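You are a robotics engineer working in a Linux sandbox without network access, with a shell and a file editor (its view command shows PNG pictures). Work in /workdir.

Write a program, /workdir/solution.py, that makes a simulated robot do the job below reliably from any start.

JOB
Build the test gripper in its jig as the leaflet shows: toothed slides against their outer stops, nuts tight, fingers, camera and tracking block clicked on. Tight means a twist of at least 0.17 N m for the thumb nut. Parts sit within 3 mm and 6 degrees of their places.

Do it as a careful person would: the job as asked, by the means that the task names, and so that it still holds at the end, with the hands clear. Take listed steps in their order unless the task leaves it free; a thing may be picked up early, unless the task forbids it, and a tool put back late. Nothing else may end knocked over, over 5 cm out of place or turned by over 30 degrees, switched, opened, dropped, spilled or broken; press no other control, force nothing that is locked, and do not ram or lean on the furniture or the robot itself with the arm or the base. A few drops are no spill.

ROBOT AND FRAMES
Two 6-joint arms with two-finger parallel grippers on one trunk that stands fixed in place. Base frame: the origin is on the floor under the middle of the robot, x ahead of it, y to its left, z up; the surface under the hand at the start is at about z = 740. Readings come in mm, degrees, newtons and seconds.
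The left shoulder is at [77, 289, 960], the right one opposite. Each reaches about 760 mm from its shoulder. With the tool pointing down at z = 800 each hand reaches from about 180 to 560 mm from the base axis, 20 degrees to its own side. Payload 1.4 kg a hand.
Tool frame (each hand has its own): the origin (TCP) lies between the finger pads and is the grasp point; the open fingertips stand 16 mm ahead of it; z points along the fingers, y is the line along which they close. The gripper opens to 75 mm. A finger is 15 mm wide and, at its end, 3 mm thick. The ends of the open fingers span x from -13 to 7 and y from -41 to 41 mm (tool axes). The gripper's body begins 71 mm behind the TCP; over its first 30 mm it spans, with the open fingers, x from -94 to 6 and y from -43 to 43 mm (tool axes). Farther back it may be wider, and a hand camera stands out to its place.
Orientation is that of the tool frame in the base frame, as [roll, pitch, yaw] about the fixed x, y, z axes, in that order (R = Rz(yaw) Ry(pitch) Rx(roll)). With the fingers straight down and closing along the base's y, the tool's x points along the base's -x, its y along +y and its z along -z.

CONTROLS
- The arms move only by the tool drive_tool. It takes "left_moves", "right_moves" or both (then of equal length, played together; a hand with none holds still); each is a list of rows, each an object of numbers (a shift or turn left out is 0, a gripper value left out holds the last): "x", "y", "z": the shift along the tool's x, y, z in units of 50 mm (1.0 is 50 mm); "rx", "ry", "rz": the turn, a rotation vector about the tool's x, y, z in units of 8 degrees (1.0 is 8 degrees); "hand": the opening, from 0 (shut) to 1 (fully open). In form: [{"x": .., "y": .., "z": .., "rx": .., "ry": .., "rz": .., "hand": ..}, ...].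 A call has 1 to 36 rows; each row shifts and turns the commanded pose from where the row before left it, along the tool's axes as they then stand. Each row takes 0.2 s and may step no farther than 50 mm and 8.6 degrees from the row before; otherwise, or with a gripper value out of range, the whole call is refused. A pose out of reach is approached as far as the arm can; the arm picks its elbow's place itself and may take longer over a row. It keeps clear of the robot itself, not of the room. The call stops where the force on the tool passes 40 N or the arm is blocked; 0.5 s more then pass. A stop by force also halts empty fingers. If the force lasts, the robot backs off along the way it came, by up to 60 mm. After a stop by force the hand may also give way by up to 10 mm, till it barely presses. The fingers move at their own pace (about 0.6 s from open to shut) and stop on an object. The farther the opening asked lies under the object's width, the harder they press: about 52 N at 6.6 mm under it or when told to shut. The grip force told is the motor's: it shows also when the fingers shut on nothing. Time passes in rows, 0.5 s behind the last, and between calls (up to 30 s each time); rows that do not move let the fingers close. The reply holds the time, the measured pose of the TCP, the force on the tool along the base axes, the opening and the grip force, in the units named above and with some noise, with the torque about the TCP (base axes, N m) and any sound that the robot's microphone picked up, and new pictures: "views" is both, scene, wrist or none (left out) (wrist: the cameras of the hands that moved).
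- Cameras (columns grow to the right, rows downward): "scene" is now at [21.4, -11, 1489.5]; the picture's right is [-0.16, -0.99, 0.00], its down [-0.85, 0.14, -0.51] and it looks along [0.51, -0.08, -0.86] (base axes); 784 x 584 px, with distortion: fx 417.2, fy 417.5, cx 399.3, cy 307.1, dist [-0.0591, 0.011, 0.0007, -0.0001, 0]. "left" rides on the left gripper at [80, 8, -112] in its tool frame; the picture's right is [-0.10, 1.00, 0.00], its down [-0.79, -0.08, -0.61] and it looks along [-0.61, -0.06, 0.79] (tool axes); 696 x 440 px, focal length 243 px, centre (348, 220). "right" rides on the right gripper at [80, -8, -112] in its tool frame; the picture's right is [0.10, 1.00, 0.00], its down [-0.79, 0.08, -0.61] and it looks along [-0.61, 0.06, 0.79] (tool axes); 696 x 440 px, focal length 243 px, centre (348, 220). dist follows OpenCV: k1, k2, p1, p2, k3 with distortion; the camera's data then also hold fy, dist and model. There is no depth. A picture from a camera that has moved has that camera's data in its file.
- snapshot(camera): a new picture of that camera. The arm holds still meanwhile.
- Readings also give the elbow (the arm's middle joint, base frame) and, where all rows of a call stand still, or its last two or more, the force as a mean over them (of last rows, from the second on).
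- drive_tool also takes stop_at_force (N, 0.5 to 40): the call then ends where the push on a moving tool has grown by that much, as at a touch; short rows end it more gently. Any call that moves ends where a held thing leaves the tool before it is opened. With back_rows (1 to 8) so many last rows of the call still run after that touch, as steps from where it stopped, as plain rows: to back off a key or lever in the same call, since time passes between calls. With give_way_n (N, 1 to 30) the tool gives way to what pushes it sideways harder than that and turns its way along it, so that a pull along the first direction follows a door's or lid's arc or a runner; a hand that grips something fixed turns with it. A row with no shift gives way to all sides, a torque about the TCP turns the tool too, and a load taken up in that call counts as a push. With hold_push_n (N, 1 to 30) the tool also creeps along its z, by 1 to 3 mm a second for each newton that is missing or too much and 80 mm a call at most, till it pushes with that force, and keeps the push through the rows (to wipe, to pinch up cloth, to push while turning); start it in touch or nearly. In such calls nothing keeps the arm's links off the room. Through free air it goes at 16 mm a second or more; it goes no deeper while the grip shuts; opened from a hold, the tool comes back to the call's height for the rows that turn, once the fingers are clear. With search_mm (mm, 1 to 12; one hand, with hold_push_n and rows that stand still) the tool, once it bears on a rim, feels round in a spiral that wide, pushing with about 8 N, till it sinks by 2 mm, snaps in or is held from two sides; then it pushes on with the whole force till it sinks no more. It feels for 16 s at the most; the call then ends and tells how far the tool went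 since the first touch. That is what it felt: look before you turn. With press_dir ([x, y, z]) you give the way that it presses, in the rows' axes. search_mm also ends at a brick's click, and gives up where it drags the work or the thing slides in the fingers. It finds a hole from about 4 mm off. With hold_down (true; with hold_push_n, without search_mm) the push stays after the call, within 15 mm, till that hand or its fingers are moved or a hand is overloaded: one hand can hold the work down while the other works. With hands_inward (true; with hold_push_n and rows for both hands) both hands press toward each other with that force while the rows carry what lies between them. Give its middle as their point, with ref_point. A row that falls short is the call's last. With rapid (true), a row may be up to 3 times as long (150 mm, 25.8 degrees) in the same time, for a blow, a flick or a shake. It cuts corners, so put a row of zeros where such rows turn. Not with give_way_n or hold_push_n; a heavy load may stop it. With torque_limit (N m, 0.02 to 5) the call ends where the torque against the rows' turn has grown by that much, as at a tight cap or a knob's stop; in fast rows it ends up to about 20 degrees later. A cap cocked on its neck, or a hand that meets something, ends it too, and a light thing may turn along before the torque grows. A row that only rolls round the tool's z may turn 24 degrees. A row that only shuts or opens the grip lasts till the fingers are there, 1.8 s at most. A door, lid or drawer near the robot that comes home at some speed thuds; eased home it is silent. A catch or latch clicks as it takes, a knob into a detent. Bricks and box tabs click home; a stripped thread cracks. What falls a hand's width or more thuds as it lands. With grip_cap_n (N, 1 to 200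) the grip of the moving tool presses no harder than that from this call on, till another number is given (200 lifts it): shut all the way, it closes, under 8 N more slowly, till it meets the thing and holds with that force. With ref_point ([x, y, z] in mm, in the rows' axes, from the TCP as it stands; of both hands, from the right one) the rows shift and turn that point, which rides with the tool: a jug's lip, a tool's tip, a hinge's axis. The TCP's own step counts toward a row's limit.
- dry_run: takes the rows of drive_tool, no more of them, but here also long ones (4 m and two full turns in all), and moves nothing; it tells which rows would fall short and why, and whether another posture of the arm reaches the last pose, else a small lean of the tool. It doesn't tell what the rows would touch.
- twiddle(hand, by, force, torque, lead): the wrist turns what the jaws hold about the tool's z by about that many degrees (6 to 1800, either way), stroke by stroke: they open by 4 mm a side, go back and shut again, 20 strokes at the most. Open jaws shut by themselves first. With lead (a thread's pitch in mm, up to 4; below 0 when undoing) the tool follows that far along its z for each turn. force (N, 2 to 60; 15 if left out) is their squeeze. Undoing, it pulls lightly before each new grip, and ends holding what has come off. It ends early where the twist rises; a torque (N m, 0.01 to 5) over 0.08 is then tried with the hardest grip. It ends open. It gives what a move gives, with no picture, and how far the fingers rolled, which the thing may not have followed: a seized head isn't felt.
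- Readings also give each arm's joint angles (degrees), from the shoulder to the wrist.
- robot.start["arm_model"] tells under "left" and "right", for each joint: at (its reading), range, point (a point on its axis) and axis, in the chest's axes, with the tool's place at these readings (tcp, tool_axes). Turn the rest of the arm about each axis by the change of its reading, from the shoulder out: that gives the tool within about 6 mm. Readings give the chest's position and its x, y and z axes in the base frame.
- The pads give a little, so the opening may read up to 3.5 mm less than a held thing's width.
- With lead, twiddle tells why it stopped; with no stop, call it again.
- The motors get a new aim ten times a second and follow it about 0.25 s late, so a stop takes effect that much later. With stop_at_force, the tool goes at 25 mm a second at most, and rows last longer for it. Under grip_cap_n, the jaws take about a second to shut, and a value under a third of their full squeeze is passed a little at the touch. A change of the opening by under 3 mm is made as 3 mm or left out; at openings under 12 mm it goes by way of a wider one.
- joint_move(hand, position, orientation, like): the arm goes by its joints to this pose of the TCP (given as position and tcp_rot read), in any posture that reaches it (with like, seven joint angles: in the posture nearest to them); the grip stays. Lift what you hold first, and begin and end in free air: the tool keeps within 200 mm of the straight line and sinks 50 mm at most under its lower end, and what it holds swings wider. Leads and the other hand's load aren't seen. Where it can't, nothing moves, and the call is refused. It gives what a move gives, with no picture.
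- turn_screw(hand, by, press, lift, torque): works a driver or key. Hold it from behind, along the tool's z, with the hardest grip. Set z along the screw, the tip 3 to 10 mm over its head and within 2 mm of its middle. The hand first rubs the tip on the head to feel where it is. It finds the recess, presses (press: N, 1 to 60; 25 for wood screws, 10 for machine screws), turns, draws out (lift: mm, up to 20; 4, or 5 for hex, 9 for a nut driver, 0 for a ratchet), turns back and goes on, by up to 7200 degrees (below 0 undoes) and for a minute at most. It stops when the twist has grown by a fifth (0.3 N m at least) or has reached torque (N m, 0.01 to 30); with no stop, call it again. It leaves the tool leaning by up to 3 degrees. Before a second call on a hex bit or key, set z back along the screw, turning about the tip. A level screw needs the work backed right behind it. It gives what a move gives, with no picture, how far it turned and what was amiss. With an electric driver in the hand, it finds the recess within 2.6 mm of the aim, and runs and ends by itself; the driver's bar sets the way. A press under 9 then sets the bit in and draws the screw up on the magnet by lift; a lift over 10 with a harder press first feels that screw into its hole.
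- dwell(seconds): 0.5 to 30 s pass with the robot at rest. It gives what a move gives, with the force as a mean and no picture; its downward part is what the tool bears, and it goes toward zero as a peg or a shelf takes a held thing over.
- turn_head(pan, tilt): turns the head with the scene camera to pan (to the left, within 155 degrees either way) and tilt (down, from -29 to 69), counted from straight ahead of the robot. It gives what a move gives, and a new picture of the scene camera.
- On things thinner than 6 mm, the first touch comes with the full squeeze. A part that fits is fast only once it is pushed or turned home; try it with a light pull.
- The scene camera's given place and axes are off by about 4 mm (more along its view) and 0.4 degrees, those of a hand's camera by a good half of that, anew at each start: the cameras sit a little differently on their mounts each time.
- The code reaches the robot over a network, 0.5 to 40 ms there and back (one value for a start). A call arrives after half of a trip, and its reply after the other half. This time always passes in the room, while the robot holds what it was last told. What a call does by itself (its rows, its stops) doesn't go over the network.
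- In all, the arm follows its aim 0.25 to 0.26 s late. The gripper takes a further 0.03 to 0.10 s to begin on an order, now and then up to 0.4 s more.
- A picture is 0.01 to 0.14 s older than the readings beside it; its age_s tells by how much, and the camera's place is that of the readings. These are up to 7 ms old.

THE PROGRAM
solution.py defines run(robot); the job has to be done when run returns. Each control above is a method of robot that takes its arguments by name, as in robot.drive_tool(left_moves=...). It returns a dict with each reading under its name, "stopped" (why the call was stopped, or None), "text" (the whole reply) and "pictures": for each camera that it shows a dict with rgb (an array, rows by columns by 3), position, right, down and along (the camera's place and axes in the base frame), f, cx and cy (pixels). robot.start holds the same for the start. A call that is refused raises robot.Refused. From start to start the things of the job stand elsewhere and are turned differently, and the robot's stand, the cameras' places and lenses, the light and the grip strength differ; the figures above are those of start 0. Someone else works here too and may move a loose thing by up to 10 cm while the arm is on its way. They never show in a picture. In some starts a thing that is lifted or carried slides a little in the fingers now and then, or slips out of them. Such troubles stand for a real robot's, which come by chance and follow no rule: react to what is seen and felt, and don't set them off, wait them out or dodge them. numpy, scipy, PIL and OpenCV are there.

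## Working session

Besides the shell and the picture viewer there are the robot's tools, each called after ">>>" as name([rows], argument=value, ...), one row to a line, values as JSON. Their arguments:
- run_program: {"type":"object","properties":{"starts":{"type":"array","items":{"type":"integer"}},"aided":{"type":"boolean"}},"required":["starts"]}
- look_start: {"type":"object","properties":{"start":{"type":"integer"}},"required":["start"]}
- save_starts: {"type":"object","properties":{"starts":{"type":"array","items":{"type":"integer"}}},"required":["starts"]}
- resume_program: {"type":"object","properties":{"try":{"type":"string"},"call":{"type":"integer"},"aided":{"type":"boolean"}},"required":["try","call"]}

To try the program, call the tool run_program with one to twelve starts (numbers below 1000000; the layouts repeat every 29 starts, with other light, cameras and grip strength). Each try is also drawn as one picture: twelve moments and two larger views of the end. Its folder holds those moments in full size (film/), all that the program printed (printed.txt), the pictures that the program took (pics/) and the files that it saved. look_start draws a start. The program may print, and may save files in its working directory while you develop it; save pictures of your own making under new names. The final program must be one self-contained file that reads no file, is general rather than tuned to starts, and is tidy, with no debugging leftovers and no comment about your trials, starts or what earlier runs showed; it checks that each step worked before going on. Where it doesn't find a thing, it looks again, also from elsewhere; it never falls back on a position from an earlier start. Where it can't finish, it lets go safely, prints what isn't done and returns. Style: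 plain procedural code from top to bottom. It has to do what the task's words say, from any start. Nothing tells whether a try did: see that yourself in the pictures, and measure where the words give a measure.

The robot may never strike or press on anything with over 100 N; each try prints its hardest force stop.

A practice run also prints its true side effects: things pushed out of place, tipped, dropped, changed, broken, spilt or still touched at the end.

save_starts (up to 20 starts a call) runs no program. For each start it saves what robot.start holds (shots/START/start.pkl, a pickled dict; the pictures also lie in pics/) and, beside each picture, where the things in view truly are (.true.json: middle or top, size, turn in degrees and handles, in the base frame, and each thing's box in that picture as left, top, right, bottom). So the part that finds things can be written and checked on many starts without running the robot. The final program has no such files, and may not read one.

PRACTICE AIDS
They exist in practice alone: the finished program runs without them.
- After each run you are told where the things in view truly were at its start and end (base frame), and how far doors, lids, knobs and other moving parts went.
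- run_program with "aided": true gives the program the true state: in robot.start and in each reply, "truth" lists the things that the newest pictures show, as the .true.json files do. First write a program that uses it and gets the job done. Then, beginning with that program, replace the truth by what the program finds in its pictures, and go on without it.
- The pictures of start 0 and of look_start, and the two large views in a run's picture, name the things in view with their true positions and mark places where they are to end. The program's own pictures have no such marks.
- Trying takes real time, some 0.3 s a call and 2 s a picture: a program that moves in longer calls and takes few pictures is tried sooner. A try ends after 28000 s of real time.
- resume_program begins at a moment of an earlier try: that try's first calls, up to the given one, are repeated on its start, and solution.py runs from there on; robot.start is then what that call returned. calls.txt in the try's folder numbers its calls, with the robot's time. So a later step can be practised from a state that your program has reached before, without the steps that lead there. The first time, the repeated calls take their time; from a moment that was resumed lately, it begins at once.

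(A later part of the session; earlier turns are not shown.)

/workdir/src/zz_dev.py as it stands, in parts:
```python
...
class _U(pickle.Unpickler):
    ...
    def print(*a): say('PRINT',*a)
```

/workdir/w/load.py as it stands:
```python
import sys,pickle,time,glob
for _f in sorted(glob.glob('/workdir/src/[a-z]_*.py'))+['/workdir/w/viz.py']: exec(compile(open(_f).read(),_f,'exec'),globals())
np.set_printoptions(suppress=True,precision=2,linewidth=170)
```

```bash
cd /workdir; cat w/v.py; sed -n 140,303p src/f_world.py
```

```text
"""v.py RUN kind half n1 n2 ... : zoomed views (raw on top, overlay below); RUN may be 20 or 20_0"""
exec(open('/workdir/w/load.py').read())
def run_dir(run):
    a=str(run).split('_'); return sorted(glob.glob(f'/workdir/runs/{int(a[0]):03d}_start'+(a[1] if len(a)>1 else '*')))[0]
def load_view(run,n):
    d=pickle.load(open(f'{run_dir(run)}/v{int(n):04d}.pkl','rb'))
    rgb=cv2.imdecode(d['png'],1)
    v=dict(rgb=rgb,smooth=cv2.GaussianBlur(rgb.astype(np.float32),(0,0),0.6),f=d['f'],centre=d['centre'],told=d['told'],fields={},camera=d['camera'])
    back=inverse(d['C']); S=[(KINDS[k]['shape'],T) for k,T in d['things']]; names=[k for k,T in d['things']]
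    for h,(T,o) in d['hands'].items():
        for b,U in hand_shapes(T,o)[:3]: S.append((b,back@U)); names.append('hand')
    return v,S,names,d
if __name__=='__main__':
    run,kind,half=sys.argv[1],sys.argv[2],float(sys.argv[3]); top=[];bot=[]; ns=[a for a in sys.argv[4:] if a!='raw']
    px=min(520,1500//len(ns))
    for n in ns:
        v,S,names,d=load_view(run,n)
        items=[(b,T,[p for j,p in enumerate(S) if j!=i]) for i,(b,T) in enumerate(S) if names[i] not in('table','leaflet')]
        if kind=='tcp': c=(inverse(d['C'])@d['hands'][d['camera']][0]@shift(z=12))[:3,3]
        else: c=min([apply(T,b['centre']) for (b,T),k in zip(S,names) if k==kind],key=length)
        top.append(draw(v,items,c,half,px,dots=False)); bot.append(draw(v,items,c,half,px))
    grid(top+([] if 'raw' in sys.argv else bot),len(ns),'a',ns+ns)
    hand = view["camera"]
    tool, rates = located(hand)
    T = tool @ CAMERA_MOUNT[hand] @ from_twist(ARMS[hand]["errors"][MOUNT])
    rates[:, arm_slot(hand, MOUNT)] = adjoint(T)
    return T, rates


def relative(first, second):
    """The second located thing as seen from the first, with the rates of its twist in its own frame."""
    return inverse(first[0]) @ second[0], adjoint(inverse(second[0])) @ (second[1] - first[1])


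def learn(rates, H, g):
    """Takes in a measurement of rates @ state, given by its information matrix and gradient."""
    cross_cov = WORLD["cov"] @ rates.T
    gain = cross_cov @ np.linalg.inv(np.eye(len(H)) + H @ rates @ cross_cov)
    change = gain @ g
    cov = WORLD["cov"] - gain @ H @ cross_cov.T
    WORLD.update(cov=(cov + cov.T) / 2, head=WORLD["head"] + change[slot(HEAD_SLOT)])
    for i, hand in enumerate(HANDS):
        ARMS[hand]["errors"] += change[36 * i:36 * i + 36].reshape(6, 6)
    for thing in THINGS:
        thing["pose"] = thing["pose"] @ from_twist(change[thing["slot"]])


def belief():
    """A copy of all that the filter holds."""
    return (WORLD["cov"].copy(), WORLD["head"], [ARMS[hand]["errors"].copy() for hand in HANDS],
            [thing["pose"] for thing in THINGS])


def believe(cov, head, errors, poses):
    WORLD.update(cov=cov.copy(), head=head)
    for hand, values in zip(HANDS, errors):
        ARMS[hand]["errors"] = values.copy()
    for thing, T in zip(THINGS, poses):
        thing["pose"] = T


def hold_to(thing, frame, wanted, spread):
    """Takes in that a frame on a thing has the wanted pose in its parent, within a spread along each of its axes."""
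    rates = located(None)[1]
    rates[:, thing["slot"]] = adjoint(inverse(frame))
    H = np.linalg.inv(variance(spread))
    learn(rates, H, H @ to_twist(inverse(thing["pose"] @ frame) @ wanted))


def doubt_about(thing, axes, spread):
    """The covariance, in a thing's frame, of a spread about its middle along axes given in the base frame."""
    A = adjoint(pose(place_of(thing)[:3, :3].T @ axes[:3, :3], thing["shape"]["centre"]))
    return A @ variance(spread) @ A.T


def loosen(thing, axes, spread):
    WORLD["cov"][thing["slot"], thing["slot"]] += doubt_about(thing, axes, spread)


def add_thing(kind, T, spread, parent=None, body=None):
    taken = [thing["slot"] for thing in THINGS]
    free = [slot(i) for i in range(HEAD_SLOT + 1, SLOTS) if slot(i) not in taken]
    if not free:
        raise Trouble("there are more things on the table than can be kept track of")
    thing = dict(kind=kind, shape=body or KINDS[kind]["shape"], pose=T, parent=parent, slot=free[0], seen=None)
    THINGS.append(thing)
    reset_doubt(thing["slot"], doubt_about(thing, np.eye(4), spread))
    return thing


def forget(thing):
    THINGS[:] = [other for other in THINGS if other is not thing]


def lose(thing):
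    """Gives up a loose part as known, so that it is sought anew; until then the arms keep off its place."""
    if any(other is thing for other in THINGS) and is_loose(thing):
        forget(thing)
        WORLD["clutter"].append((thing["shape"], thing["pose"]))


def hand_over(thing, parent):
    """Makes a thing ride with another parent from where it is."""
    T, rates = relative(located(parent), located(thing))
    change = np.eye(6 * SLOTS)
    change[thing["slot"]] = rates
    WORLD["cov"] = change @ WORLD["cov"] @ change.T
    thing.update(pose=T, parent=parent)


def things_of(kind):
    return [thing for thing in THINGS if thing["kind"] == kind]


def is_loose(thing):
    return "grips" in KINDS[thing["kind"]] and thing["parent"] is None


def is_held(thing):
    return isinstance(thing["parent"], str)


def held_by(hand):
    return next((thing for thing in THINGS if is_held(thing) and thing["parent"] == hand), None)


def arm_shapes(hand, q=None, opening=None):
    """An arm with what it holds, as a list of (shape, pose)."""
    frames = true_frames(hand, ARMS[hand]["q"] if q is None else q)
    tool = place_of(hand) if q is None else frames[6]
    held = [(thing["shape"], tool @ thing["pose"]) for thing in [held_by(hand)] if thing]
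    return (held + hand_shapes(tool, ARMS[hand]["opening"] if opening is None else opening)
            + [(WRIST, frames[3]), (FOREARM, frames[2]), (UPPER_ARM, frames[1])])


def thing_shapes(*but):
    """The things that are not in a hand, as a list of (shape, pose)."""
    return [(thing["shape"], place_of(thing)) for thing in THINGS
            if not is_held(thing) and not any(thing is other for other in but)]


def seen_from(camera, shapes):
    back = inverse(camera)
    return [(body, back @ T) for body, T in shapes]


def blockers(view, body=None):
    """All that can hide a shape from a view's camera, in that camera's frame."""
    shapes = thing_shapes()
    for hand in HANDS:
        shapes += [pair for pair in arm_shapes(hand) if hand != view["camera"] or pair[0] is not CAMERA_CASE]
    camera = camera_located(view)[0]
    return seen_from(camera, [(other, T) for other, T in shapes
                              if body is None or other is not body[0] or not np.allclose(T, body[1], atol=1e-6)])


def fit_located(view, body, where, extra=0.0):
    """Fits a located shape to a picture; extra is a covariance that widens the search."""
    T, rates = relative(camera_located(view), where)
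    far = max(1.0, length(apply(T, body["centre"])) / 130)
    A = adjoint(shift(*body["centre"]))
    floor = A @ variance(FIT_DOUBT * np.repeat([far ** 1.5, far], 3)) @ A.T
    fit = fit_edges(view, body, T, rates @ WORLD["cov"] @ rates.T + floor + extra, blockers(view, (body, where[0])))
    if fit:
        fit.update(rates=rates, floor=floor, pose=T @ from_twist(fit["twist"]))
    return fit


def tempered(fit):
    """A fit's information matrix and gradient, with what can't be trusted in any one picture allowed for."""
    temper = np.linalg.inv(np.eye(6) + fit["H"] @ fit["floor"])
    return temper @ fit["H"], temper @ fit["g"]


def likelihood(fit, extra=0.0):
    """The logarithm of how likely a fit is, given what was known before it and an extra covariance."""
    H, g = tempered(fit)
    cov = fit["rates"] @ WORLD["cov"] @ fit["rates"].T + extra
    M = np.eye(6) + H @ cov
    return (g @ cov @ np.linalg.solve(M, g) - np.linalg.slogdet(M)[1]) / 2


def take_in(fit):
    learn(fit["rates"], *tempered(fit))
```

```bash
cd /workdir; python3 w/v.py 63_126 housing 60 112 114 116 raw; cp w/a.png w/b.png; python3 w/v.py 63_126 card 45 119 129 141; python3 -c "
from PIL import Image
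a,b=Image.open('w/b.png'),Image.open('w/a.png'); c=Image.new('RGB',(1500,a.height+b.height)); c.paste(a,(0,0)); c.paste(b,(0,a.height)); c.resize((1100,int(c.height*1100/1500))).save('w/a.png')"
```

```text
(no output)
```

View /workdir/w/a.png

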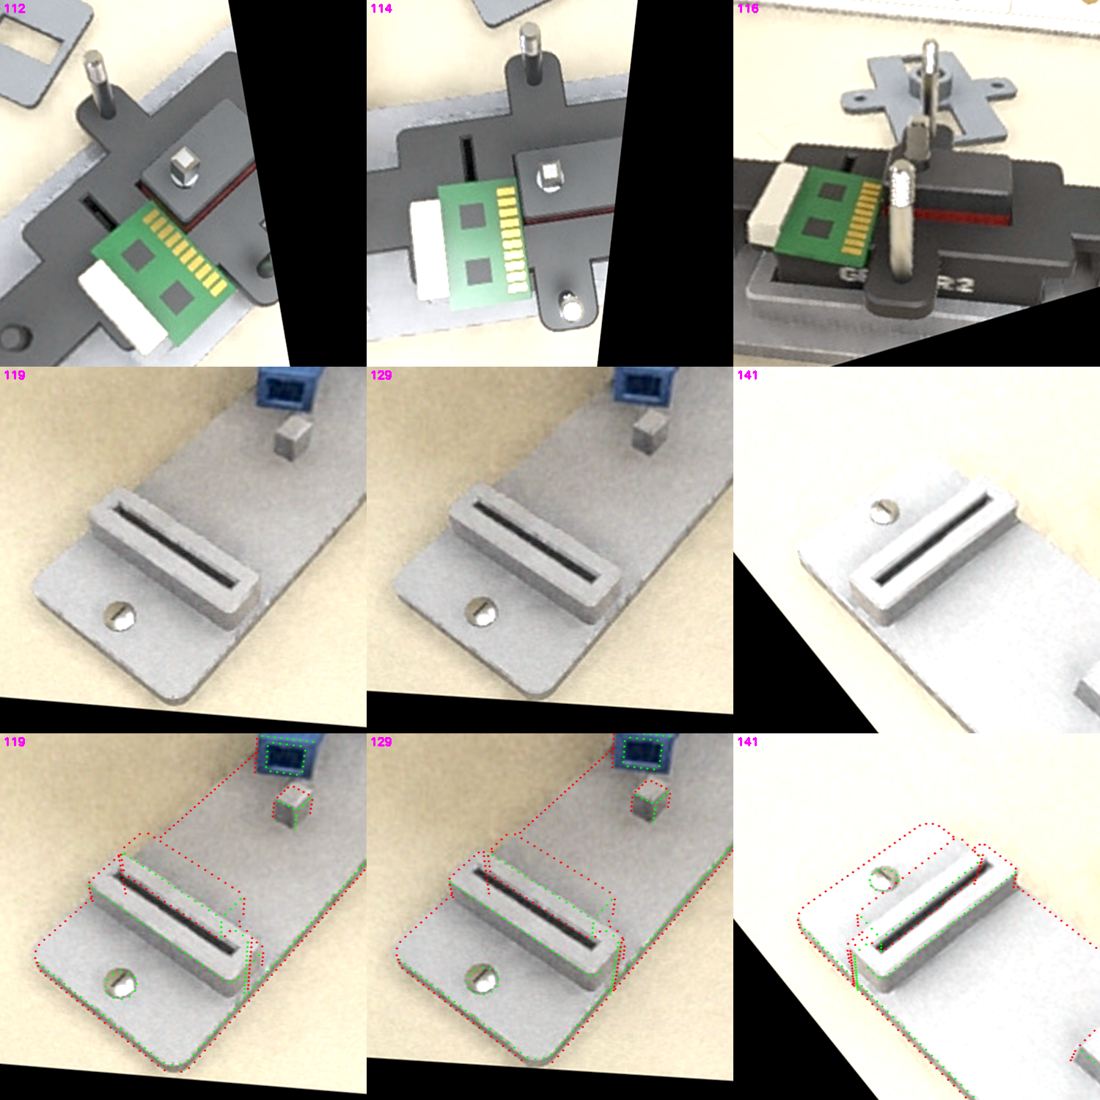

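```bash
cd /workdir; cat src/g_find.py
```

```text
# ---------------------------------------------------------------------------
# Finding things: what differs from the table's colour is matched against the parts' shapes
# ---------------------------------------------------------------------------

LYING = [3, 3, 0.3, 0.4, 0.4, 7]  # how well a thing is placed by its outline alone, and what the table leaves open
PROPPED = [3, 3, 4, 7, 7, 7]


def on_level(view, pixels, z):
    """Where the sight lines through pixels meet a level."""
    camera = camera_located(view)[0]
    flat = (np.asarray(pixels, float) - view["centre"]) / view["f"]
    rays = np.concatenate([flat, np.ones(flat.shape[:-1] + (1,))], -1) @ camera[:3, :3].T
    return camera[:3, 3] + rays * (z - camera[2, 3]) / np.minimum(rays[..., 2:], -0.05)


def mask_of(view, shapes, grow=0):
    mask = silhouette(view, seen_from(camera_located(view)[0], shapes))
    kernel = cv2.getStructuringElement(cv2.MORPH_ELLIPSE, (2 * abs(grow) + 1,) * 2)
    return (cv2.dilate if grow > 0 else cv2.erode)(mask, kernel) > 0


def colours(view):
    """Each pixel's colour as against the table round it; HIDDEN where an arm may be."""
    if "colours" not in view:
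        logs = np.log(cv2.GaussianBlur(view["rgb"].astype(np.float32), (0, 0), 0.9) + 4)
        tints = np.dstack([logs[..., 0] - logs[..., 1], logs[..., 2] - logs[..., 1], logs.mean(2)])
        arms = [pair for hand in HANDS for pair in arm_shapes(hand)[bool(held_by(hand)):]
                if hand != view["camera"] or pair[0] is not CAMERA_CASE]
        covered = mask_of(view, arms, 3)
        view["table"] = mask_of(view, [(thing["shape"], thing["pose"]) for thing in things_of("table")], -3)
        bare = view["table"] & ~covered & ~mask_of(view, fixed_shapes())
        tints -= np.median(tints[bare] if bare.sum() > 500 else tints[~covered], axis=0)
        bare = (bare & (np.hypot(tints[..., 0], tints[..., 1]) < 0.06) & (tints[..., 2] > -0.9)).astype(np.float32)
        tints -= cv2.blur(tints * bare[..., None], (81, 81)) / (cv2.blur(bare, (81, 81))[..., None] + 0.02)
        red, blue, light = np.moveaxis(tints, 2, 0)
        grey = (blue > 0.075) | (light < -1.0) | (light > 0.25)
        if view["camera"] == "scene":
            grey |= np.abs(light - cv2.medianBlur(np.ascontiguousarray(light), 5)) > 0.08
        view["colours"] = np.select([covered, red > np.where(blue < -0.2, 0.36, 0.2), (red < -0.2) & (blue > 0.3),
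                                     red < -0.28, blue < -0.2, grey],
                                    [HIDDEN, ORANGE, BLUE, GREEN, YELLOW, GREY], PLAIN).astype(np.uint8)
    return view["colours"]


def fixed_shapes():
    return [(thing["shape"], place_of(thing)) for thing in THINGS if thing["kind"] in ("jig", "housing", "leaflet")]


def having(labels, wanted):
    return np.isin(np.arange(HIDDEN + 1), wanted)[labels]


def unexplained(view):
    """The colours of a picture, with all that known things account for marked as HIDDEN."""
    labels = colours(view).copy()
    for thing in THINGS:
        if thing["kind"] != "table":
            own = having(labels, [GREY] + KINDS[thing["kind"]]["colours"]) | (thing["kind"] == "leaflet")
            labels[own & mask_of(view, [(thing["shape"], place_of(thing))], 3)] = HIDDEN
    return labels


def strays(view):
    """The patches on the table that no known thing accounts for, largest first."""
    labels = unexplained(view)
    odd = (labels != PLAIN) & (labels != HIDDEN) & view["table"]
    odd = cv2.morphologyEx(odd.astype(np.uint8), cv2.MORPH_OPEN, np.ones((3, 3), np.uint8))
    count, parts, _, middles = cv2.connectedComponentsWithStats(cv2.dilate(odd, np.ones((3, 3), np.uint8)))
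    eye, table, patches = camera_located(view)[0], things_of("table")[0], []
    for i in range(1, count):
        pixels = np.argwhere((parts == i) & (odd > 0))
        place = on_level(view, middles[i], TABLE + 10)
        depth = (place - eye[:3, 3]) @ eye[:3, 2]
        area = len(pixels) * (depth / view["f"]) ** 2 * depth / length(place - eye[:3, 3])
        if area > 110 and distance_to(table["shape"], apply(inverse(table["pose"]), [place - 22 * UP]))[0] < -4:
            shares = np.bincount(labels[tuple(pixels.T)], minlength=HIDDEN) / len(pixels)
            patches.append(dict(place=place, area=area, pixels=pixels[:, ::-1], colours=np.flatnonzero(shares > 0.2)))
    return sorted(patches, key=lambda patch: -patch["area"])


def changed_places(view, kind):
    """Where something unknown may have come to lie since parts of a kind were first moved, largest change first."""
    now, then = (np.log(cv2.GaussianBlur(rgb.astype(np.float32), (0, 0), 1.2) + 10)
                 for rgb in (view["rgb"], WORLD["handled"][kind]))
    known = [(thing["shape"], place_of(thing)) for thing in THINGS if is_loose(thing) or thing["kind"] == kind]
    labels = colours(view)
    changed = np.abs(now - then - np.median(now - then, (0, 1))).max(2) > 0.12
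    changed &= view["table"] & (labels != HIDDEN) & ~mask_of(view, known, 3)
    _, parts, stats, middles = cv2.connectedComponentsWithStats(changed.astype(np.uint8))
    places = []
    for i in 1 + np.argsort(-stats[1:, cv2.CC_STAT_AREA]):
        if stats[i, cv2.CC_STAT_AREA] > 15 and (labels[parts == i] != PLAIN).mean() > 0.15:
            line = on_level(view, middles[i], TABLE + np.arange(130.0, -3, -2)[:, None])
            room = np.min([distance_to(body, apply(inverse(T), line)) for body, T in thing_shapes()], 0)
            first, last = np.argmax(room < 9), np.argmax(room <= 0) - 4
            places += [line[first]] + [line[last]] * int(last > first + 8)
    return places


def colour_fill(view, kind, T):
    """The share of a thing's unhidden outline that has its colours, and the share that is unhidden."""
    body = KINDS[kind]["shape"]
    seen = inverse(camera_located(view)[0]) @ T
    pixels = np.argwhere(silhouette(view, [(body, seen)]))
    if len(pixels) < 8:
        return 0.0, 0.0
    pixels = pixels[thinned(len(pixels), 300)]
    rays = unit(np.c_[(pixels[:, ::-1] - view["centre"]) / view["f"], np.ones(len(pixels))])
    labels = colours(view)[tuple(pixels.T)]
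    front = rays * (length(apply(seen, body["centre"])) - 0.3 * body["reach"])
    shown = (labels != HIDDEN) & ~hidden(front, blockers(view, (body, T)), 0.0)
    inside = in_picture(view, project(view, apply(seen, body["hull"]))).mean()
    return having(labels[shown], KINDS[kind]["colours"]).sum() / max(shown.sum(), 1), shown.mean() * inside


def tone_error(view, kind, T):
    """How badly the light and dark spots of a part fit the picture, from 0 to 1; the pose is in the camera's frame."""
    marks = KINDS[kind].get("tones", np.zeros((0, 7)))
    points, normals = apply(T, marks[:, :3]), marks[:, 3:6] @ T[:3, :3].T
    shown = (dot(normals, unit(points)) < -0.3) & in_picture(view, project(view, points))
    shown &= ~hidden(points + 0.7 * normals, blockers(view) + [(KINDS[kind]["shape"], T)], -0.2)
    tone, normals = marks[shown, 6], normals[shown]
    if not tone.any():
        return 0.1
    light = sample(view["smooth"], project(view, points[shown])).mean(-1)
    weights = np.exp(6 * normals @ normals.T) * tone
    return np.abs(np.clip((light * weights.sum(1) / (weights @ light) - 0.45) / 0.4, 0, 1) - tone).mean()


def showing(kind, T):
    """The pose of what is sure to stand out from the table: of a faint part just its top, to which it is flattened."""
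    top = shift(z=apply(T, KINDS[kind]["shape"]["hull"])[:, 2].max())
    return top @ np.diag([1, 1, 0.05 if "faint" in KINDS[kind] else 1, 1]) @ inverse(top) @ T


def outline_matches(view, labels, kind, place, turns, span):
    """Slides a kind's outline over the picture within span of a place, at each turn: a list of (score, pose)."""
    body, back = KINDS[kind]["shape"], inverse(camera_located(view)[0])
    seen = apply(back, place)
    per_mm = view["f"] / seen[2] * length(seen) / seen[2]
    zoom = min(1.0, 28 / (body["reach"] * per_mm))
    half, slack = int(1.15 * body["reach"] * per_mm * zoom) + 3, int(span * per_mm * zoom) + 1
    worth = np.dstack([having(labels, KINDS[kind]["colours"]), np.float32(-0.8) * (labels == PLAIN)])
    pixel = project(view, seen)
    window = cv2.warpAffine(cv2.blur(worth, (round(1 / zoom),) * 2),
                            np.c_[zoom * np.eye(2), half + slack - zoom * pixel], (2 * (half + slack) + 1,) * 2)
    matches = []
    for turn in turns:
        T = shift(*place[:2] - apply(turn, body["centre"])[:2], TABLE) @ turn
        middle = apply(T, body["centre"])
        small = dict(f=view["f"] * zoom, centre=half + zoom * (view["centre"] - project(view, apply(back, middle))))
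        outlines = [silhouette(small, [(body, back @ U)], (2 * half + 1,) * 2) for U in (T, showing(kind, T))]
        _, score, _, at = cv2.minMaxLoc(cv2.matchTemplate(window, np.dstack(outlines).astype(np.float32), cv2.TM_CCORR))
        matches.append((score / zoom ** 2, T, middle, pixel + (np.array(at) - slack) / zoom))
    scores, poses, middles, pixels = (np.array(column) for column in zip(*matches))
    poses[:, :3, 3] += on_level(view, pixels, middles[:, 2:]) - middles
    return [(scores[i], poses[i]) for i in np.argsort(-scores)]


def fit_guess(view, kind, T, spread):
    """Fits a part that is not yet known to a picture, from a guess of its pose; None if it does not show."""
    guess = dict(shape=KINDS[kind]["shape"], pose=T, parent=None)
    fit = fit_located(view, guess["shape"], (T, located(None)[1]), doubt_about(guess, np.eye(4), spread))
    if fit:
        fit.update(kind=kind, place=camera_located(view)[0] @ fit["pose"])
    return fit


def overlap(view, labels, patch, kind, T):
    """How well a part's outline and a patch cover each other, from 0 to 1."""
    outline, sure = (mask_of(view, [(KINDS[kind]["shape"], U)]) for U in (T, showing(kind, T)))
    own = having(labels, KINDS[kind]["colours"])
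    left_out = (own & ~outline)[patch["pixels"][:, 1], patch["pixels"][:, 0]].sum()
    return (own & outline).sum() / max(1, (own & outline | (labels == PLAIN) & sure).sum() + left_out)


def guesses_for(view, labels, patch):
    """The kinds and poses whose outlines fit a patch about equally well."""
    guesses = []
    for kind, data in KINDS.items():
        if "grips" in data and data["colours"][0] in patch["colours"]:
            for rest in resting_poses(kind):
                turns = rz(np.arange(0, 360 / data["turns"] if abs(rest[2, 2]) > 0.99 else 360, 10.0)) @ rest
                found = outline_matches(view, labels, kind, patch["place"], turns, 8 + 0.3 * np.sqrt(patch["area"]))
                for _ in range(4):
                    guesses += [(score, kind, T) for score, T in found[:1]]
                    found = [(score, T) for score, T in found if gap(T, guesses[-1][2])[1] > 25]
    best = max([score for score, _, _ in guesses], default=0)
    return [(kind, T) for score, kind, T in guesses if score > 0.8 * best > 0]


def enough_of(kind):
    """The share of its edges that a picture has to show of a thing."""
    return 0.35 if "faint" in KINDS[kind] or "glitters" in KINDS[kind] else 0.45


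def surplus(kind):
    """How many more parts of a kind are known than the kit has."""
    return len(things_of(kind)) - sum(step["kind"] == kind for step in STEPS)


def has_room(kind, T, *but):
    """Whether a part could be at a pose without sharing much of its bulk with a known thing."""
    body = KINDS[kind]["shape"]
    grid = body["centre"] + body["reach"] * np.mgrid[-1:1:16j, -1:1:16j, -1:1:16j].reshape(3, -1).T
    bulk = apply(T, grid[distance_to(body, grid) < 1])
    depths = [least_distances(other, U, bulk[:, None]) for other, U in thing_shapes(*but)]
    return np.mean(np.min(depths, 0) < -1.5) < 0.15


def recognise(view, patch):
    """Adds the part that best explains a patch to the known things; None if no part does."""
    labels, fits = unexplained(view), []
    for kind, T in guesses_for(view, labels, patch):
        beside = clearance([(KINDS[kind]["shape"], T)], thing_shapes(*things_of("table")), 5) < 3
        spread = PROPPED if beside else LYING
        fit = fit_guess(view, kind, T, spread)
        if fit and has_room(kind, fit["place"]):
            fit.update(spread=spread, overlap=overlap(view, labels, patch, kind, fit["place"]))
            fit["merit"] += fit["overlap"] - 1.5 * tone_error(view, kind, fit["pose"])
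            fits.append(fit)
    longest = max([fit["length"] for fit in fits], default=0)

    def unlikely(fit):
        may_lie = KINDS[fit["kind"]].get("lies") or fit["kind"] in WORLD["handled"]
        return (0 if fit["place"][2, 2] > 0.9 else 0.03 if may_lie else 0.35) + 0.3 * (surplus(fit["kind"]) >= 0)

    def rank(fit):
        return fit["merit"] - (fit["met"] - 0.3) * (1 - fit["length"] / longest) / 2 - unlikely(fit)

    best = max(fits, key=rank, default=None)
    if (best and best["overlap"] > 0.6 and best["met"] > enough_of(best["kind"]) + 0.05
            and best["merit"] > 1.08 + 0.8 * unlikely(best)):
        thing = add_part(best, np.multiply(best["spread"], [3, 3, 1, 1, 1, 2]))
        if best["spread"] is LYING:
            thing["pose"] = lying_flat(thing)
        return thing
    return None


def add_part(fit, spread):
    """Adds a fitted part to the known things. The marker of a block that does not stand counts as unread."""
    thing = add_thing(fit["kind"], fit["place"], spread)
    thing["unread"] = fit["kind"] == "block" and fit["place"][2, 2] < 0.9
    return thing


def lying_flat(thing):
    """A part's pose if it lay level on the table, in the way of lying that it is nearest to."""
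    T, body = place_of(thing), thing["shape"]
    ups = np.array([rest[2] for rest in resting_poses(thing["kind"])])[:, :3] @ alike(thing["kind"])[:, :3, :3]
    up = max(ups.reshape(-1, 3) @ T[:3, :3].T, key=lambda up: up[2])
    T = about(apply(T, body["centre"]), turn_onto(up, UP)) @ T
    return shift(z=TABLE - apply(T, body["hull"])[:, 2].min()) @ T


def find_fixture(view, kind, span):
    """Adds a thing that stands on the table roughly square to the robot, where its outline fits best."""
    labels, turns, body = unexplained(view), rz(np.arange(-120, -59, 4.0)), KINDS[kind]["shape"]
    table = things_of("table")[0]
    matches = [outline_matches(view, labels, kind, patch["place"], turns, span)[0]
               for patch in strays(view) if patch["area"] > 2000]
    matches = [(score, T) for score, T in matches
               if distance_to(table["shape"], apply(inverse(table["pose"]) @ T, body["hull"] * [1, 1, 0])).max() < 60]
    if not matches:
        raise Trouble(f"the {kind} was not found")
    place = apply(max(matches, key=lambda match: match[0])[1], body["centre"])
    return add_thing(kind, outline_matches(view, labels, kind, place, turns, 20)[0][1], [8, 8, 0.05, 0.05, 0.05, 4])
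```

```bash
cd /workdir; grep -a -v 'recognise\|  fallen\|hover\|dip \|pushed\|nudged' runs/063_start127/out.txt | awk '/CHECKPOINT s14/{f=1} f' | cut -c1-190 | grep -v '\] $' | head -48; echo; grep -a -v 'recognise\|  fallen\|hover\|dip \|pushed\|nudged\|  look' runs/063_start130/out.txt | awk '/SABOTAGE left fingertip/{f=1} f' | cut -c1-190 | grep -v '\] $' | head -40
```

```text
[964 t2054 r2211] CHECKPOINT s14 call 964
[966 t2059 r2214]   look scene  
[967 t2059 r2215]   look scene  
[969 t2064 r2218]   look right hous56 jig61 rack70 deck62 cove56 fing63 fing63 came69 bloc76 tip85 nut74 nut76 
[971 t2084 r2241]   look right hous66 jig47 deck57 cove64 fing66 fing76 came87 bloc81 tip85 nut75 nut80 
[973 t2089 r2245]   look right tip!31 tip84 fing69 nut65 fing59 cove62 bloc89 nut79 deck57 hous61 came77 jig53 [7.72, 7.87] GONE ['tip']
[973 t2089 r2245]   FOUND fallen? False [505.77 -20.51 845.74] 0.3126583382699828 [ 0.3   0.83 -0.47]
[975 t2093 r2247]   look right hous66 jig48 rack54 deck74 cove64 fing60 fing59 came44 bloc75 tip87 nut74 nut74 
[977 t2112 r2270]   look right hous56 jig53 deck64 cove66 fing54 fing60 bloc71 tip79 nut79 nut72 
[980 t2123 r2275]   look left hous62 jig54 deck73 cove71 fing71 fing83 came66 bloc91 tip81 tip76 nut87 nut83 
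[980 t2123 r2275]   FOUND fallen? True [512.38   2.48 811.36] 0.7583281926873522 [ 1.   -0.02  0.06]
[980 t2123 r2275]   seated? True [-48.88  24.49 -32.68  49.31 -76.43  53.34]
[980 t2123 r2419] PRINT Trouble: no way was found to take the right fingertip.
[982 t2157 r2428]   look scene  
[982 t2157 r2428]   seated? True [-48.87  24.49 -32.68  49.33 -76.45  53.32]
[982 t2157 r2557] right fingertip plan left SLANT cost 34.5 w 22 40 None grip [ 0.  0. 10.] tcp [17.79  1.73 15.87] lean 17 q [31. 59. 50. 51. 83. 21.]
[985 t2193 r2567]   look left hous56 jig58 rack58 deck63 cove67 fing62 fing68 came74 bloc88 tip83 tip73 nut74 nut91 
[987 t2197 r2569]   look left hous55 jig68 rack59 deck69 cove60 fing67 fing69 came71 bloc87 tip85 tip68 nut77 
[987 t2197 r2569]   at grasp: miss [-0.62 -0.22 -1.65  0.78 -0.03  0.14] lag [-0.18 -0.56  0.3  -0.07 -0.28 -0.27]
[989 t2202 r2572]   look left hous57 jig64 rack60 deck68 cove62 fing70 fing71 came68 bloc86 tip83 tip75 nut77 
[989 t2202 r2572]   at grasp: miss [-0.02 -0.79 -1.19  0.41  0.04 -0.04] lag [-0.14 -0.53  0.08  0.15 -0.36 -0.31]
[990 t2204 r2575]   width 12.4 22 57.6
[991 t2205 r2577] PRINT Trouble: the jaws did not close on the tip as planned.
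[994 t2213 r2581]   look scene  
[994 t2213 r2581]   seated? True [-48.85  24.42 -32.76  49.71 -75.91  52.54]
[994 t2213 r2723] PRINT Trouble: no way was found to take the right fingertip.
[995 t2213 r2729]   look scene  
[996 t2213 r2731]   look scene  
[1002 t2275 r2764]   FOUND fallen? None [513.87  -9.3  824.69] 0.38833906250678246 [0.7  0.69 0.16]
[1004 t2278 r2766]   look right hous59 jig61 rack72 deck52 cove54 fing74 fing62 came74 bloc48 tip76 nut69 nut58 
[1008 t2303 r2792]   look right tip!18 tip82 fing70 nut67 fing63 cove62 bloc76 nut68 deck65 hous55 came68 jig55 rack93 [8.39, 8.42] GONE ['tip']
[1008 t2303 r2792]   FOUND fallen? False [497.38 -34.71 836.26] 0.17816273481795508 [ 0.65  0.75 -0.1 ]
[1010 t2308 r2795]   look right hous53 jig71 deck53 cove56 fing70 fing62 came71 bloc52 tip76 nut70 nut68 
[1014 t2331 r2818]   FOUND fallen? True [497.08 -37.08 820.8 ] 0.4534568560599381 [0.07 0.93 0.37]
[1014 t2331 r2818]   seated? True [-20.5    3.96 -26.27  61.37  40.03  64.57]
[1014 t2331 r2834] right fingertip plan right SLANT cost 4.2 w 14 32 None grip [ 0.  0. 10.] tcp [ 0.99  4.54 16.68] lean 24 q [ 29.  45.  77.  36.  72. -52.]
[1019 t2356 r2842]   at grasp: miss [ 0.37  1.48  0.33 -0.82 -0.04  0.04] lag [-0.04 -0.15 -0.51  0.68 -0.43 -0.23]
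[1020 t2358 r2845]   width 14.3 14 58.3
[1022 t2360 r2850]   in hand None [-2.23  0.4  -0.86  0.26 11.43  4.54] [0.35 2.29 2.06 5.47 1.07 1.07]
[1022 t2360 r2851] PRINT Trouble: the right arm found no free way.
[1030 t2379 r2892]   look right tip!14 nut!8 fing!11 cove!7 deck?16 came!3 hous?20 nut?8 bloc?16 jig51 rack75 [1.99, 2.3] GONE ['tip']
[1032 t2385 r2898]   look scene hous!33 deck?25 cove!19 fing!13 fing!8 came?32 bloc?24 tip!0 nut!27 nut!0 
[1038 t2404 r2921]   look scene hous!30 deck?18 cove!16 fing!12 fing!7 bloc?25 tip!1 nut!3 nut!0 
[1049 t2464 r2983]   look left tip!22 tip!3 fing!17 nut!25 bloc!20 cove!12 fing!4 deck?22 hous?27 jig56 came?2 [1.82, 2.09] GONE ['tip']
[1049 t2464 r2983]   FOUND fallen? False [481.13  43.27 800.65] 0.220500950039693 [ 0.11 -0.99  0.06]
[1051 t2469 r2986]   look scene hous!29 deck?18 cove!16 fing!13 fing!7 bloc?25 tip!1 nut!3 nut!1 
[1053 t2474 r2989]   look left  
[1055 t2480 r2996]   look left  

[1107 t2287 r2165] SABOTAGE left fingertip [ -3.67 -13.41]
[1107 t2287 r2165] PRINT Trouble: SABOTAGE left fingertip.
[1115 t2306 r2177]   search seat (0.31177406419343595, (0.017094017094017096, 0.78), array([-3.13, -0.64, -2.09,  0.22, -0.28, -1.33]))
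[1123 t2341 r2210]   FOUND fallen? True [537.53 100.89 825.97] 0.5476366417226911 [-0.57 -0.03  0.82]
[1123 t2341 r2210]   seated? True [-13.64   8.08 -24.72   1.23  35.11  -8.34]
[1123 t2341 r2212] left fingertip plan left seat cost 62.6 w 22 40 40 grip [ 0.  0. 10.] tcp [ 5.7   0.   22.87] lean 30 q [  8.  56.  59.  62.  60. 100.]
[1126 t2348 r2216] PRINT Trouble: the left arm can't reach as far as it should.
[1131 t2362 r2222]   search seat (0.4560131696583246, (0.0782312925170068, 0.98), array([ 1.98,  4.5 ,  0.74, -1.18, -0.35,  1.61]))
[1139 t2396 r2255]   FOUND fallen? False [537.34 100.12 824.58] 0.277188820484544 [-0.55  0.27  0.79]
[1145 t2422 r2281]   FOUND fallen? None [545.78  98.24 817.9 ] 0.3987570505577156 [ 0.62  0.51 -0.59]
[1145 t2422 r2281]   seated? None [-138.64 -120.9  -103.2    -0.25    0.12   26.64]
[1145 t2422 r2283] left fingertip plan right regrasp cost 82.8 w 14 32 32 grip [ 0.  0. 10.] tcp [-0.   11.69 17.85] lean 50 q [ 31.  39. 120.  -9.  49. -46.]
[1151 t2440 r2290]   at grasp: miss [-1.97  0.93 -0.95 -0.19 -0.17 -0.1 ] lag [-0.17 -0.41  0.31  0.1  -0.25 -0.42]
[1153 t2444 r2292]   at grasp: miss [-1.74  0.17 -0.02  0.02 -0.32  0.03] lag [-0.16 -0.45  0.39 -0.16 -0.28 -0.37]
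[1155 t2447 r2295]   at grasp: miss [ 0.51  0.74 -0.55  0.13  0.01  0.02] lag [-0.12 -0.57  0.7  -0.39 -0.2  -0.32]
[1156 t2449 r2295]   width 12.6 14 51.1
[1158 t2451 r2298]    SLID tip [-0.16 -0.35  1.73 -0.79  0.16  0.08] 0.23 0.93
[1158 t2451 r2298]    SLID tip [-0.16 -0.34  1.72 -0.77  0.16  0.08] 0.23 0.93
[1158 t2451 r2298]   in hand True [-0.15  0.47  0.49 -0.68  0.15  0.09] [0.34 1.24 0.33 1.36 1.02 1.14]
[1165 t2464 r2308]   set down True [-1.21 -1.55  0.52 -1.44 -0.04  0.26]
[1165 t2464 r2308] left fingertip plan left seat cost 40.3 w 14 32 32 grip [ 0.  0. 10.] tcp [ 0.   -8.3  21.37] lean 30 q [ 24.  42.  75.  36. 102.  21.]
[1171 t2478 r2315]   at grasp: miss [ 1.07 -0.86  0.5   0.14  0.34 -0.03] lag [-0.14 -0.35  0.07  0.13 -0.13 -0.13]
[1173 t2482 r2317]   at grasp: miss [ 0.11 -0.37 -0.01  0.26  0.18 -0.09] lag [-0.17 -0.31  0.02  0.27 -0.29 -0.23]
[1174 t2484 r2318]   width 12.6 14 52.1
[1176 t2486 r2320]   in hand False [-0.01 -0.48  0.38  0.28  0.02  0.01] [0.35 0.69 0.46 1.29 1.06 1.06]
[1179 t2492 r2325]    SLID tip [ 0.14 -0.61  1.71 -2.13 -0.14  0.04] 0.23 0.68
[1179 t2492 r2326]    SLID tip [ 0.14 -0.57  1.7  -2.08 -0.12  0.04] 0.24 0.67
[1193 t2510 r2352]   seated? True [ 0.39  0.21  0.24  0.7  -0.33 -0.73]
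[1193 t2510 r2352] PRINT The left fingertip is in place.
[1193 t2510 r2352] CHECKPOINT s14 call 1193
[1207 t2562 r2399]   FOUND fallen? True [541.08  98.15 816.56] 0.6757009218421238 [0.88 0.2  0.44]
[1207 t2562 r2399]   seated? True [-37.98  -2.86 -31.14  10.12 -63.24  -6.08]
[1207 t2562 r2444] right fingertip plan left SLANT cost 19.1 w 22 40 None grip [ 0.  0. 10.] tcp [13.83 -2.3  11.27] lean 24 q [ 26.  53.  62.  55. 112.  92.]
[1212 t2603 r2457]   at grasp: miss [-0.54 -1.35 -0.51  0.11 -0.32  0.51] lag [ 0.07 -0.77  0.62 -0.31  0.36  0.04]
[1214 t2608 r2460]   at grasp: miss [ 1.1  -0.99 -0.82  0.07 -0.6  -0.07] lag [ 0.21 -0.52  0.08  0.11  0.56  0.26]
[1215 t2610 r2463]   width 23.1 22 52.2
[1217 t2612 r2469]   in hand None [ -1.05  -2.62   2.19 -19.73   0.36 -10.93] [2.26 0.35 2.08 1.06 5.19 1.07]
[1221 t2621 r2492]   TEXT stopped in row 9 (left hand): the arm was blocked (hand on something outside); the commanded pose is now the measured one ['stopped in row 9 (left hand): the arm wa
[1222 t2622 r2494] PRINT Trouble: the left arm was stopped: stopped in row 9 (left hand): the arm was blocked (hand on something outside); the commanded pose is now the measured one.
[1226 t2627 r2509]   TEXT stopped in row 9 (left hand): the arm was blocked (hand on something outside); the commanded pose is now the measured one ['stopped in row 9 (left hand): the arm wa
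```

```bash
cd /workdir; cat > w/rise.py <<'EOF'
import sys,glob,re,pickle,numpy as np
for d in sorted(sum([glob.glob(f'/workdir/runs/{r}_start*') for r in sys.argv[1:]],[])):
    L=open(d+'/out.txt',errors='ignore').read().split('\n'); out=[]; last=None
    for i,l in enumerate(L):
        m=re.match(r'\[(\d+) .*?\]\s+(.*)',l)
        if not m: continue
        n,t=int(m[1]),m[2]
        if t.startswith('at grasp'): last=n
        if t.startswith('look'): lk=t
        if t.startswith('in hand') and last:
            try: a,b=[pickle.load(open(f'{d}/v{k:04d}.pkl','rb')) for k in (last,n)]
            except Exception: continue
            h=b['camera']; r=b['hands'][h][0][2,3]-a['hands'][h][0][2,3]
            out.append(round(r))
            if r<21: print('   ',d[-12:],n,round(r,1),lk[:150])
    print(d[-12:],out)
EOF
python3 w/rise.py 062 063 | cut -c1-220
```

```text
    062_start111 75 17.1 look right serv67 bloc63 pini55 
    062_start111 121 15.7 look right tip81 cove80 rack?29 hous56 jig?37 deck60 [3.44, 3.44] 
    062_start111 267 20.5 look left hous73 jig74 rack53 deck76 slid46 slid51 pini60 tip81 
062_start111 [17, 23, 16, 24, 21, 24, 23, 27, 21, 26, 22, 25, 25]
    062_start112 146 19.4 look right hous63 jig61 deck65 card63 
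    062_start112 204 18.5 look right hous58 jig67 rack66 deck!32 slid67 serv?14 came62 pini54 [4.21, 4.2] 
062_start112 [22, 24, 24, 19, 27, 19]
    062_start113 149 20.4 look right hous60 jig65 rack61 deck71 slid70 serv67 fing77 card62 
    062_start113 295 18.6 look left hous97 jig?40 rack63 slid76 fing82 fing83 pini69 nut83 [5.98, 5.93] 
062_start113 [24, 23, 25, 20, 22, 21, 21, 22, 25, 19, 24, 27, 23, 24, 22, 22]
    062_start114 66 20.5 look left jig53 rack58 serv61 card69 
    062_start114 158 21.0 look left hous47 jig53 deck82 cove73 pini55 tip83 
    062_start114 970 12.8 look left tip?39 fing!28 tip65 nut?41 fing?6 cove!26 bloc38 deck?26 nut!12 hous?23 came?25 jig52 rack75 [4.34, 4.56] 
062_start114 [21, 22, 26, 21, 25, 24, 22, 28, 23, 24, 24, 27, 23, 26, 26, 24, 23, 23, 27, 24, 23, 24, 25, 25, 26, 22, 13]
    062_start115 1281 20.9 look left hous59 jig61 rack57 deck83 cove78 fing64 tip73 nut68 
062_start115 [24, 22, 23, 23, 22, 25, 23, 21, 25, 26, 22, 22, 25, 27, 25, 28, 22, 24, 22, 22, 26, 26, 28, 26, 23, 27, 23, 25, 25, 24, 26, 21, 26, 25, 25, 22, 21, 24]
    062_start117 130 18.1 look left deck60 cove75 
    062_start117 367 19.4 look left hous54 jig?44 rack?28 deck67 cove63 slid94 [3.63, 3.5] 
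    062_start117 423 20.3 look left nut67 slid52 cove64 deck64 hous54 jig?45 [3.39, 3.46] 
062_start117 [22, 24, 18, 25, 21, 26, 25, 26, 24, 26, 19, 24, 20, 25, 25, 24, 25, 24, 26, 27, 24, 25, 23, 25, 24, 25, 23, 25, 23, 24, 26, 25, 23, 26, 26, 24, 24, 27, 24, 25, 22, 25]
    062_start122 958 19.9 look left hous67 jig?27 rack63 deck62 cove72 slid48 slid67 fing77 came70 bloc73 nut81 nut80 [7.94, 7.87] 
062_start122 [22, 29, 24, 24, 24, 27, 21, 23, 23, 21, 22, 25, 23, 25, 22, 26, 25, 27, 24, 26, 25, 25, 24, 25, 23, 20, 23, 26, 25, 23, 25, 27, 22, 25, 25, 24]
    062_start124 167 20.4 look right bloc69 pini57 nut78 
    062_start124 1192 20.9 look right hous53 jig51 rack54 deck64 cove66 slid56 fing69 fing68 came73 tip86 
    062_start124 1311 20.1 look right jig45 fing59 
062_start124 [26, 23, 24, 23, 20, 23, 26, 27, 22, 29, 28, 28, 28, 28, 27, 24, 22, 26, 24, 25, 27, 27, 26, 26, 26, 25, 25, 25, 23, 25, 24, 25, 25, 27, 25, 29, 21, 26, 27, 26, 26, 20, 24, 24, 24, 26, 25, 25, 22, 25, 24, 25
063_start125 [23]
063_start126 [27, 21]
    063_start127 132 20.4 look right hous60 jig71 deck69 cove76 slid78 serv70 card75 bloc40 pini67 nut77 
    063_start127 185 20.6 look left cove76 fing74 pini58 deck76 hous60 serv?44 jig65 rack68 [5.21, 5.21] 
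    063_start127 1022 12.1 look right fing!16 came43 tip?1 nut!19 cove?20 nut!18 tip?35 deck?23 fing?12 hous48 jig?32 [2.65, 2.67] 
063_start127 [25, 24, 20, 27, 21, 25, 31, 23, 24, 24, 22, 22, 24, 22, 25, 22, 24, 22, 24, 25, 25, 26, 22, 25, 12]
    063_start128 126 20.5 look right deck68 pini73 nut80 
063_start128 [27, 23, 20, 23, 22, 27, 27, 22]
    063_start129 72 19.0 look left hous76 jig?42 serv66 [1.84, 1.84] 
    063_start129 316 20.4 look right cove77 bloc73 
    063_start129 335 19.7 look left hous70 jig64 deck70 cove69 slid55 slid56 pini73 
    063_start129 1010 21.0 look right hous71 jig64 rack51 deck70 cove77 came76 tip72 tip88 
063_start129 [19, 22, 21, 23, 22, 25, 23, 22, 20, 20, 26, 22, 23, 25, 25, 24, 23, 27, 25, 24, 26, 25, 26, 21, 21, 24]
    063_start130 99 19.1 look left hous59 jig59 rack63 deck75 slid65 serv50 fing77 card65 nut87 
    063_start130 748 20.8 look left bloc53 
    063_start130 1217 9.7 look left hous?18 jig?22 deck?30 cove?21 fing?22 fing!20 came40 bloc?7 tip!15 tip?43 nut!15 nut?21 [2.88, 2.75] 
063_start130 [26, 19, 25, 26, 22, 24, 23, 25, 23, 24, 23, 23, 23, 23, 24, 21, 25, 25, 27, 23, 25, 28, 23, 23, 27, 23, 26, 23, 26, 24, 24, 25, 26, 23, 24, 10]
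    063_start131 101 20.2 look right hous65 jig61 rack67 deck66 cove74 serv53 card77 nut85 
063_start131 [23, 20, 22, 25, 25, 25, 23, 25, 23, 26, 27, 23, 22, 24, 24, 25, 24, 24, 25, 27, 25, 26, 25, 25, 27, 23, 25, 23, 28, 28, 25, 28, 25, 26, 25, 23, 25, 25, 24, 23]
    063_start132 66 19.4 look right hous78 jig62 deck73 serv73 pini68 
    063_start132 162 18.5 look right jig55 deck77 bloc65 nut77 
    063_start132 304 19.9 look left cove64 bloc65 
063_start132 [19, 23, 24, 22, 18, 26, 25, 26, 23, 24, 20, 23, 25, 22, 26]
```

```bash
cd /workdir; awk '/CHECKPOINT s10/{f=1} /CHECKPOINT s12/{f=0} f' runs/063_start131/out.txt | grep -a -E 'look|PRINT|plan|seated|CHECK' | sed -E 's/ t[0-9]+ r[0-9]+//' | python3 -c "
import sys,re
row=[]
for l in sys.stdin:
    l=l.rstrip()
    if ' look ' in l:
        s=re.findall(r'slid[!?]?\d+',l)
        if s: row.append(l.split(']')[0][1:]+':'+'/'.join(x[4:] for x in s))
    else:
        if row: print('   ',' '.join(row[:6]),'...',' '.join(row[-3:])); row=[]
        print(l[:130])
" | head -70
```

```text
[900] CHECKPOINT s10 call 900
[902] wrist camera plan right regrasp cost 51.0 w 24 42 42 grip [ 0.   0.  12.5] tcp [-0.  8. 14.] lean 0 q [ 10.  34. 116.  32.  
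[921] wrist camera plan right seat cost 42.4 w 24 42 42 grip [ 0.   0.  12.5] tcp [-0.   10.28 16.7 ] lean 60 q [ 22.  52.  88.   
[931] PRINT Trouble: SABOTAGE wrist camera.
    937:52/?30 ... 937:52/?30
[937] wrist camera plan right SLANT cost 16.5 w 24 42 None grip [ 0.   0.  12.5] tcp [-3.82  5.92 21.08] lean 50 q [ 17.  64.  67.
    941:70/65 943:79 948:60 951:51 955:65/?24 ... 948:60 951:51 955:65/?24
[955] wrist camera plan right seat cost 34.8 w 24 42 42 grip [ 0.   0.  12.5] tcp [-6.29  0.   17.66] lean 40 q [ 27.  55.  72.  3
    960:52 962:54 968:51 970:60/47 972:73 974:60 ... 1017:56 1020:50 1023:79/61
[1023] PRINT The wrist camera is in place.
[1023] CHECKPOINT s11 call 1023
[1025] left finger plan right regrasp cost 55.9 w 8.1 26.1 26.1 grip [-9.  0. 44.] tcp [-9.   -6.8  52.78] lean 30 q [ 51.  42.  9
    1040:?45/67 1044:47/71 ... 1040:?45/67 1044:47/71
[1044] left finger plan left seat cost 29.0 w 16.0 34.0 34.0 grip [-9.  0. 44.] tcp [-9.04  0.   48.27] lean 20 q [ 12.  47.  73. 
    1057:56 1059:60 1061:61 1063:58 1065:56 1067:58 ... 1151:56 1153:58 1155:57
[1155] PRINT Trouble: the left finger does not go in.
    1167:?34/66 1169:55/?38 ... 1167:?34/66 1169:55/?38
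[1169] left finger plan left seat cost 32.4 w 8.1 26.1 26.1 grip [-9.  0. 44.] tcp [-9.    5.17 53.82] lean 20 q [24. 43. 73. 49. 
    1173:47 1175:55 1178:53 1181:51/!29 1183:48/?44 1185:53/?35 ... 1315:49 1317:50 1320:51/?31
[1321] PRINT Trouble: the left finger does not go in.
    1325:46 1329:?45 1335:?33/47 ... 1325:46 1329:?45 1335:?33/47
[1335] left finger plan left seat cost 41.5 w 8.1 26.1 26.1 grip [-9.  0. 44.] tcp [-9.    9.39 49.92] lean 50 q [ 29.  26. 115.  
    1338:65 1340:57 1342:78 1348:46/51 1350:46/52 1352:54/51 ... 1418:50 1420:51 1423:47/49
[1424] PRINT Trouble: the left finger does not go in.
    1434:!44 1438:!25/47 1441:!44 ... 1434:!44 1438:!25/47 1441:!44
[1447] left finger plan right regrasp cost 50.3 w 16.0 34.0 34.0 grip [-9.  0. 44.] tcp [-11.17   0.    47.68] lean 10 q [ 44.  43
    1462:68 ... 1462:68
[1462] left finger plan left seat cost 31.4 w 16.0 34.0 34.0 grip [-9.  0. 44.] tcp [-5.7  -0.   46.71] lean 30 q [ 17.  47.  69. 
    1478:?31 1480:?22 1482:?21 1484:?23 1486:?38 1488:?14 ... 1528:?31 1530:?20 1532:53
[1546] PRINT Trouble: the left finger does not go in.
    1563:61/?36 ... 1563:61/?36
[1563] left finger plan left seat cost 42.3 w 16.0 34.0 34.0 grip [-9.  0. 44.] tcp [-4.79 -0.   44.7 ] lean 60 q [  8.  46.  82. 
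    1575:?37 1577:?41 1579:?37 1581:?40 1583:51 1585:?45 ... 1685:?31 1687:?42 1689:48
[1689] PRINT Trouble: the left finger does not go in.
    1706:?36/?44 1711:?35/64 1713:66/?27 ... 1706:?36/?44 1711:?35/64 1713:66/?27
[1719] PRINT Trouble: the right arm was stopped: it fell short.
    1728:?39/47 ... 1728:?39/47
[1728] left finger plan right seat cost 50.6 w 16.0 34.0 34.0 grip [-9.  0. 44.] tcp [-13.03   0.    45.42] lean 50 q [ 34.  59.  
    1732:76 1734:74 1737:73 1740:45/46 1742:54/?40 1744:57/55 ... 1796:54 1798:54 1801:58
[1801] PRINT The left finger is in place.
```

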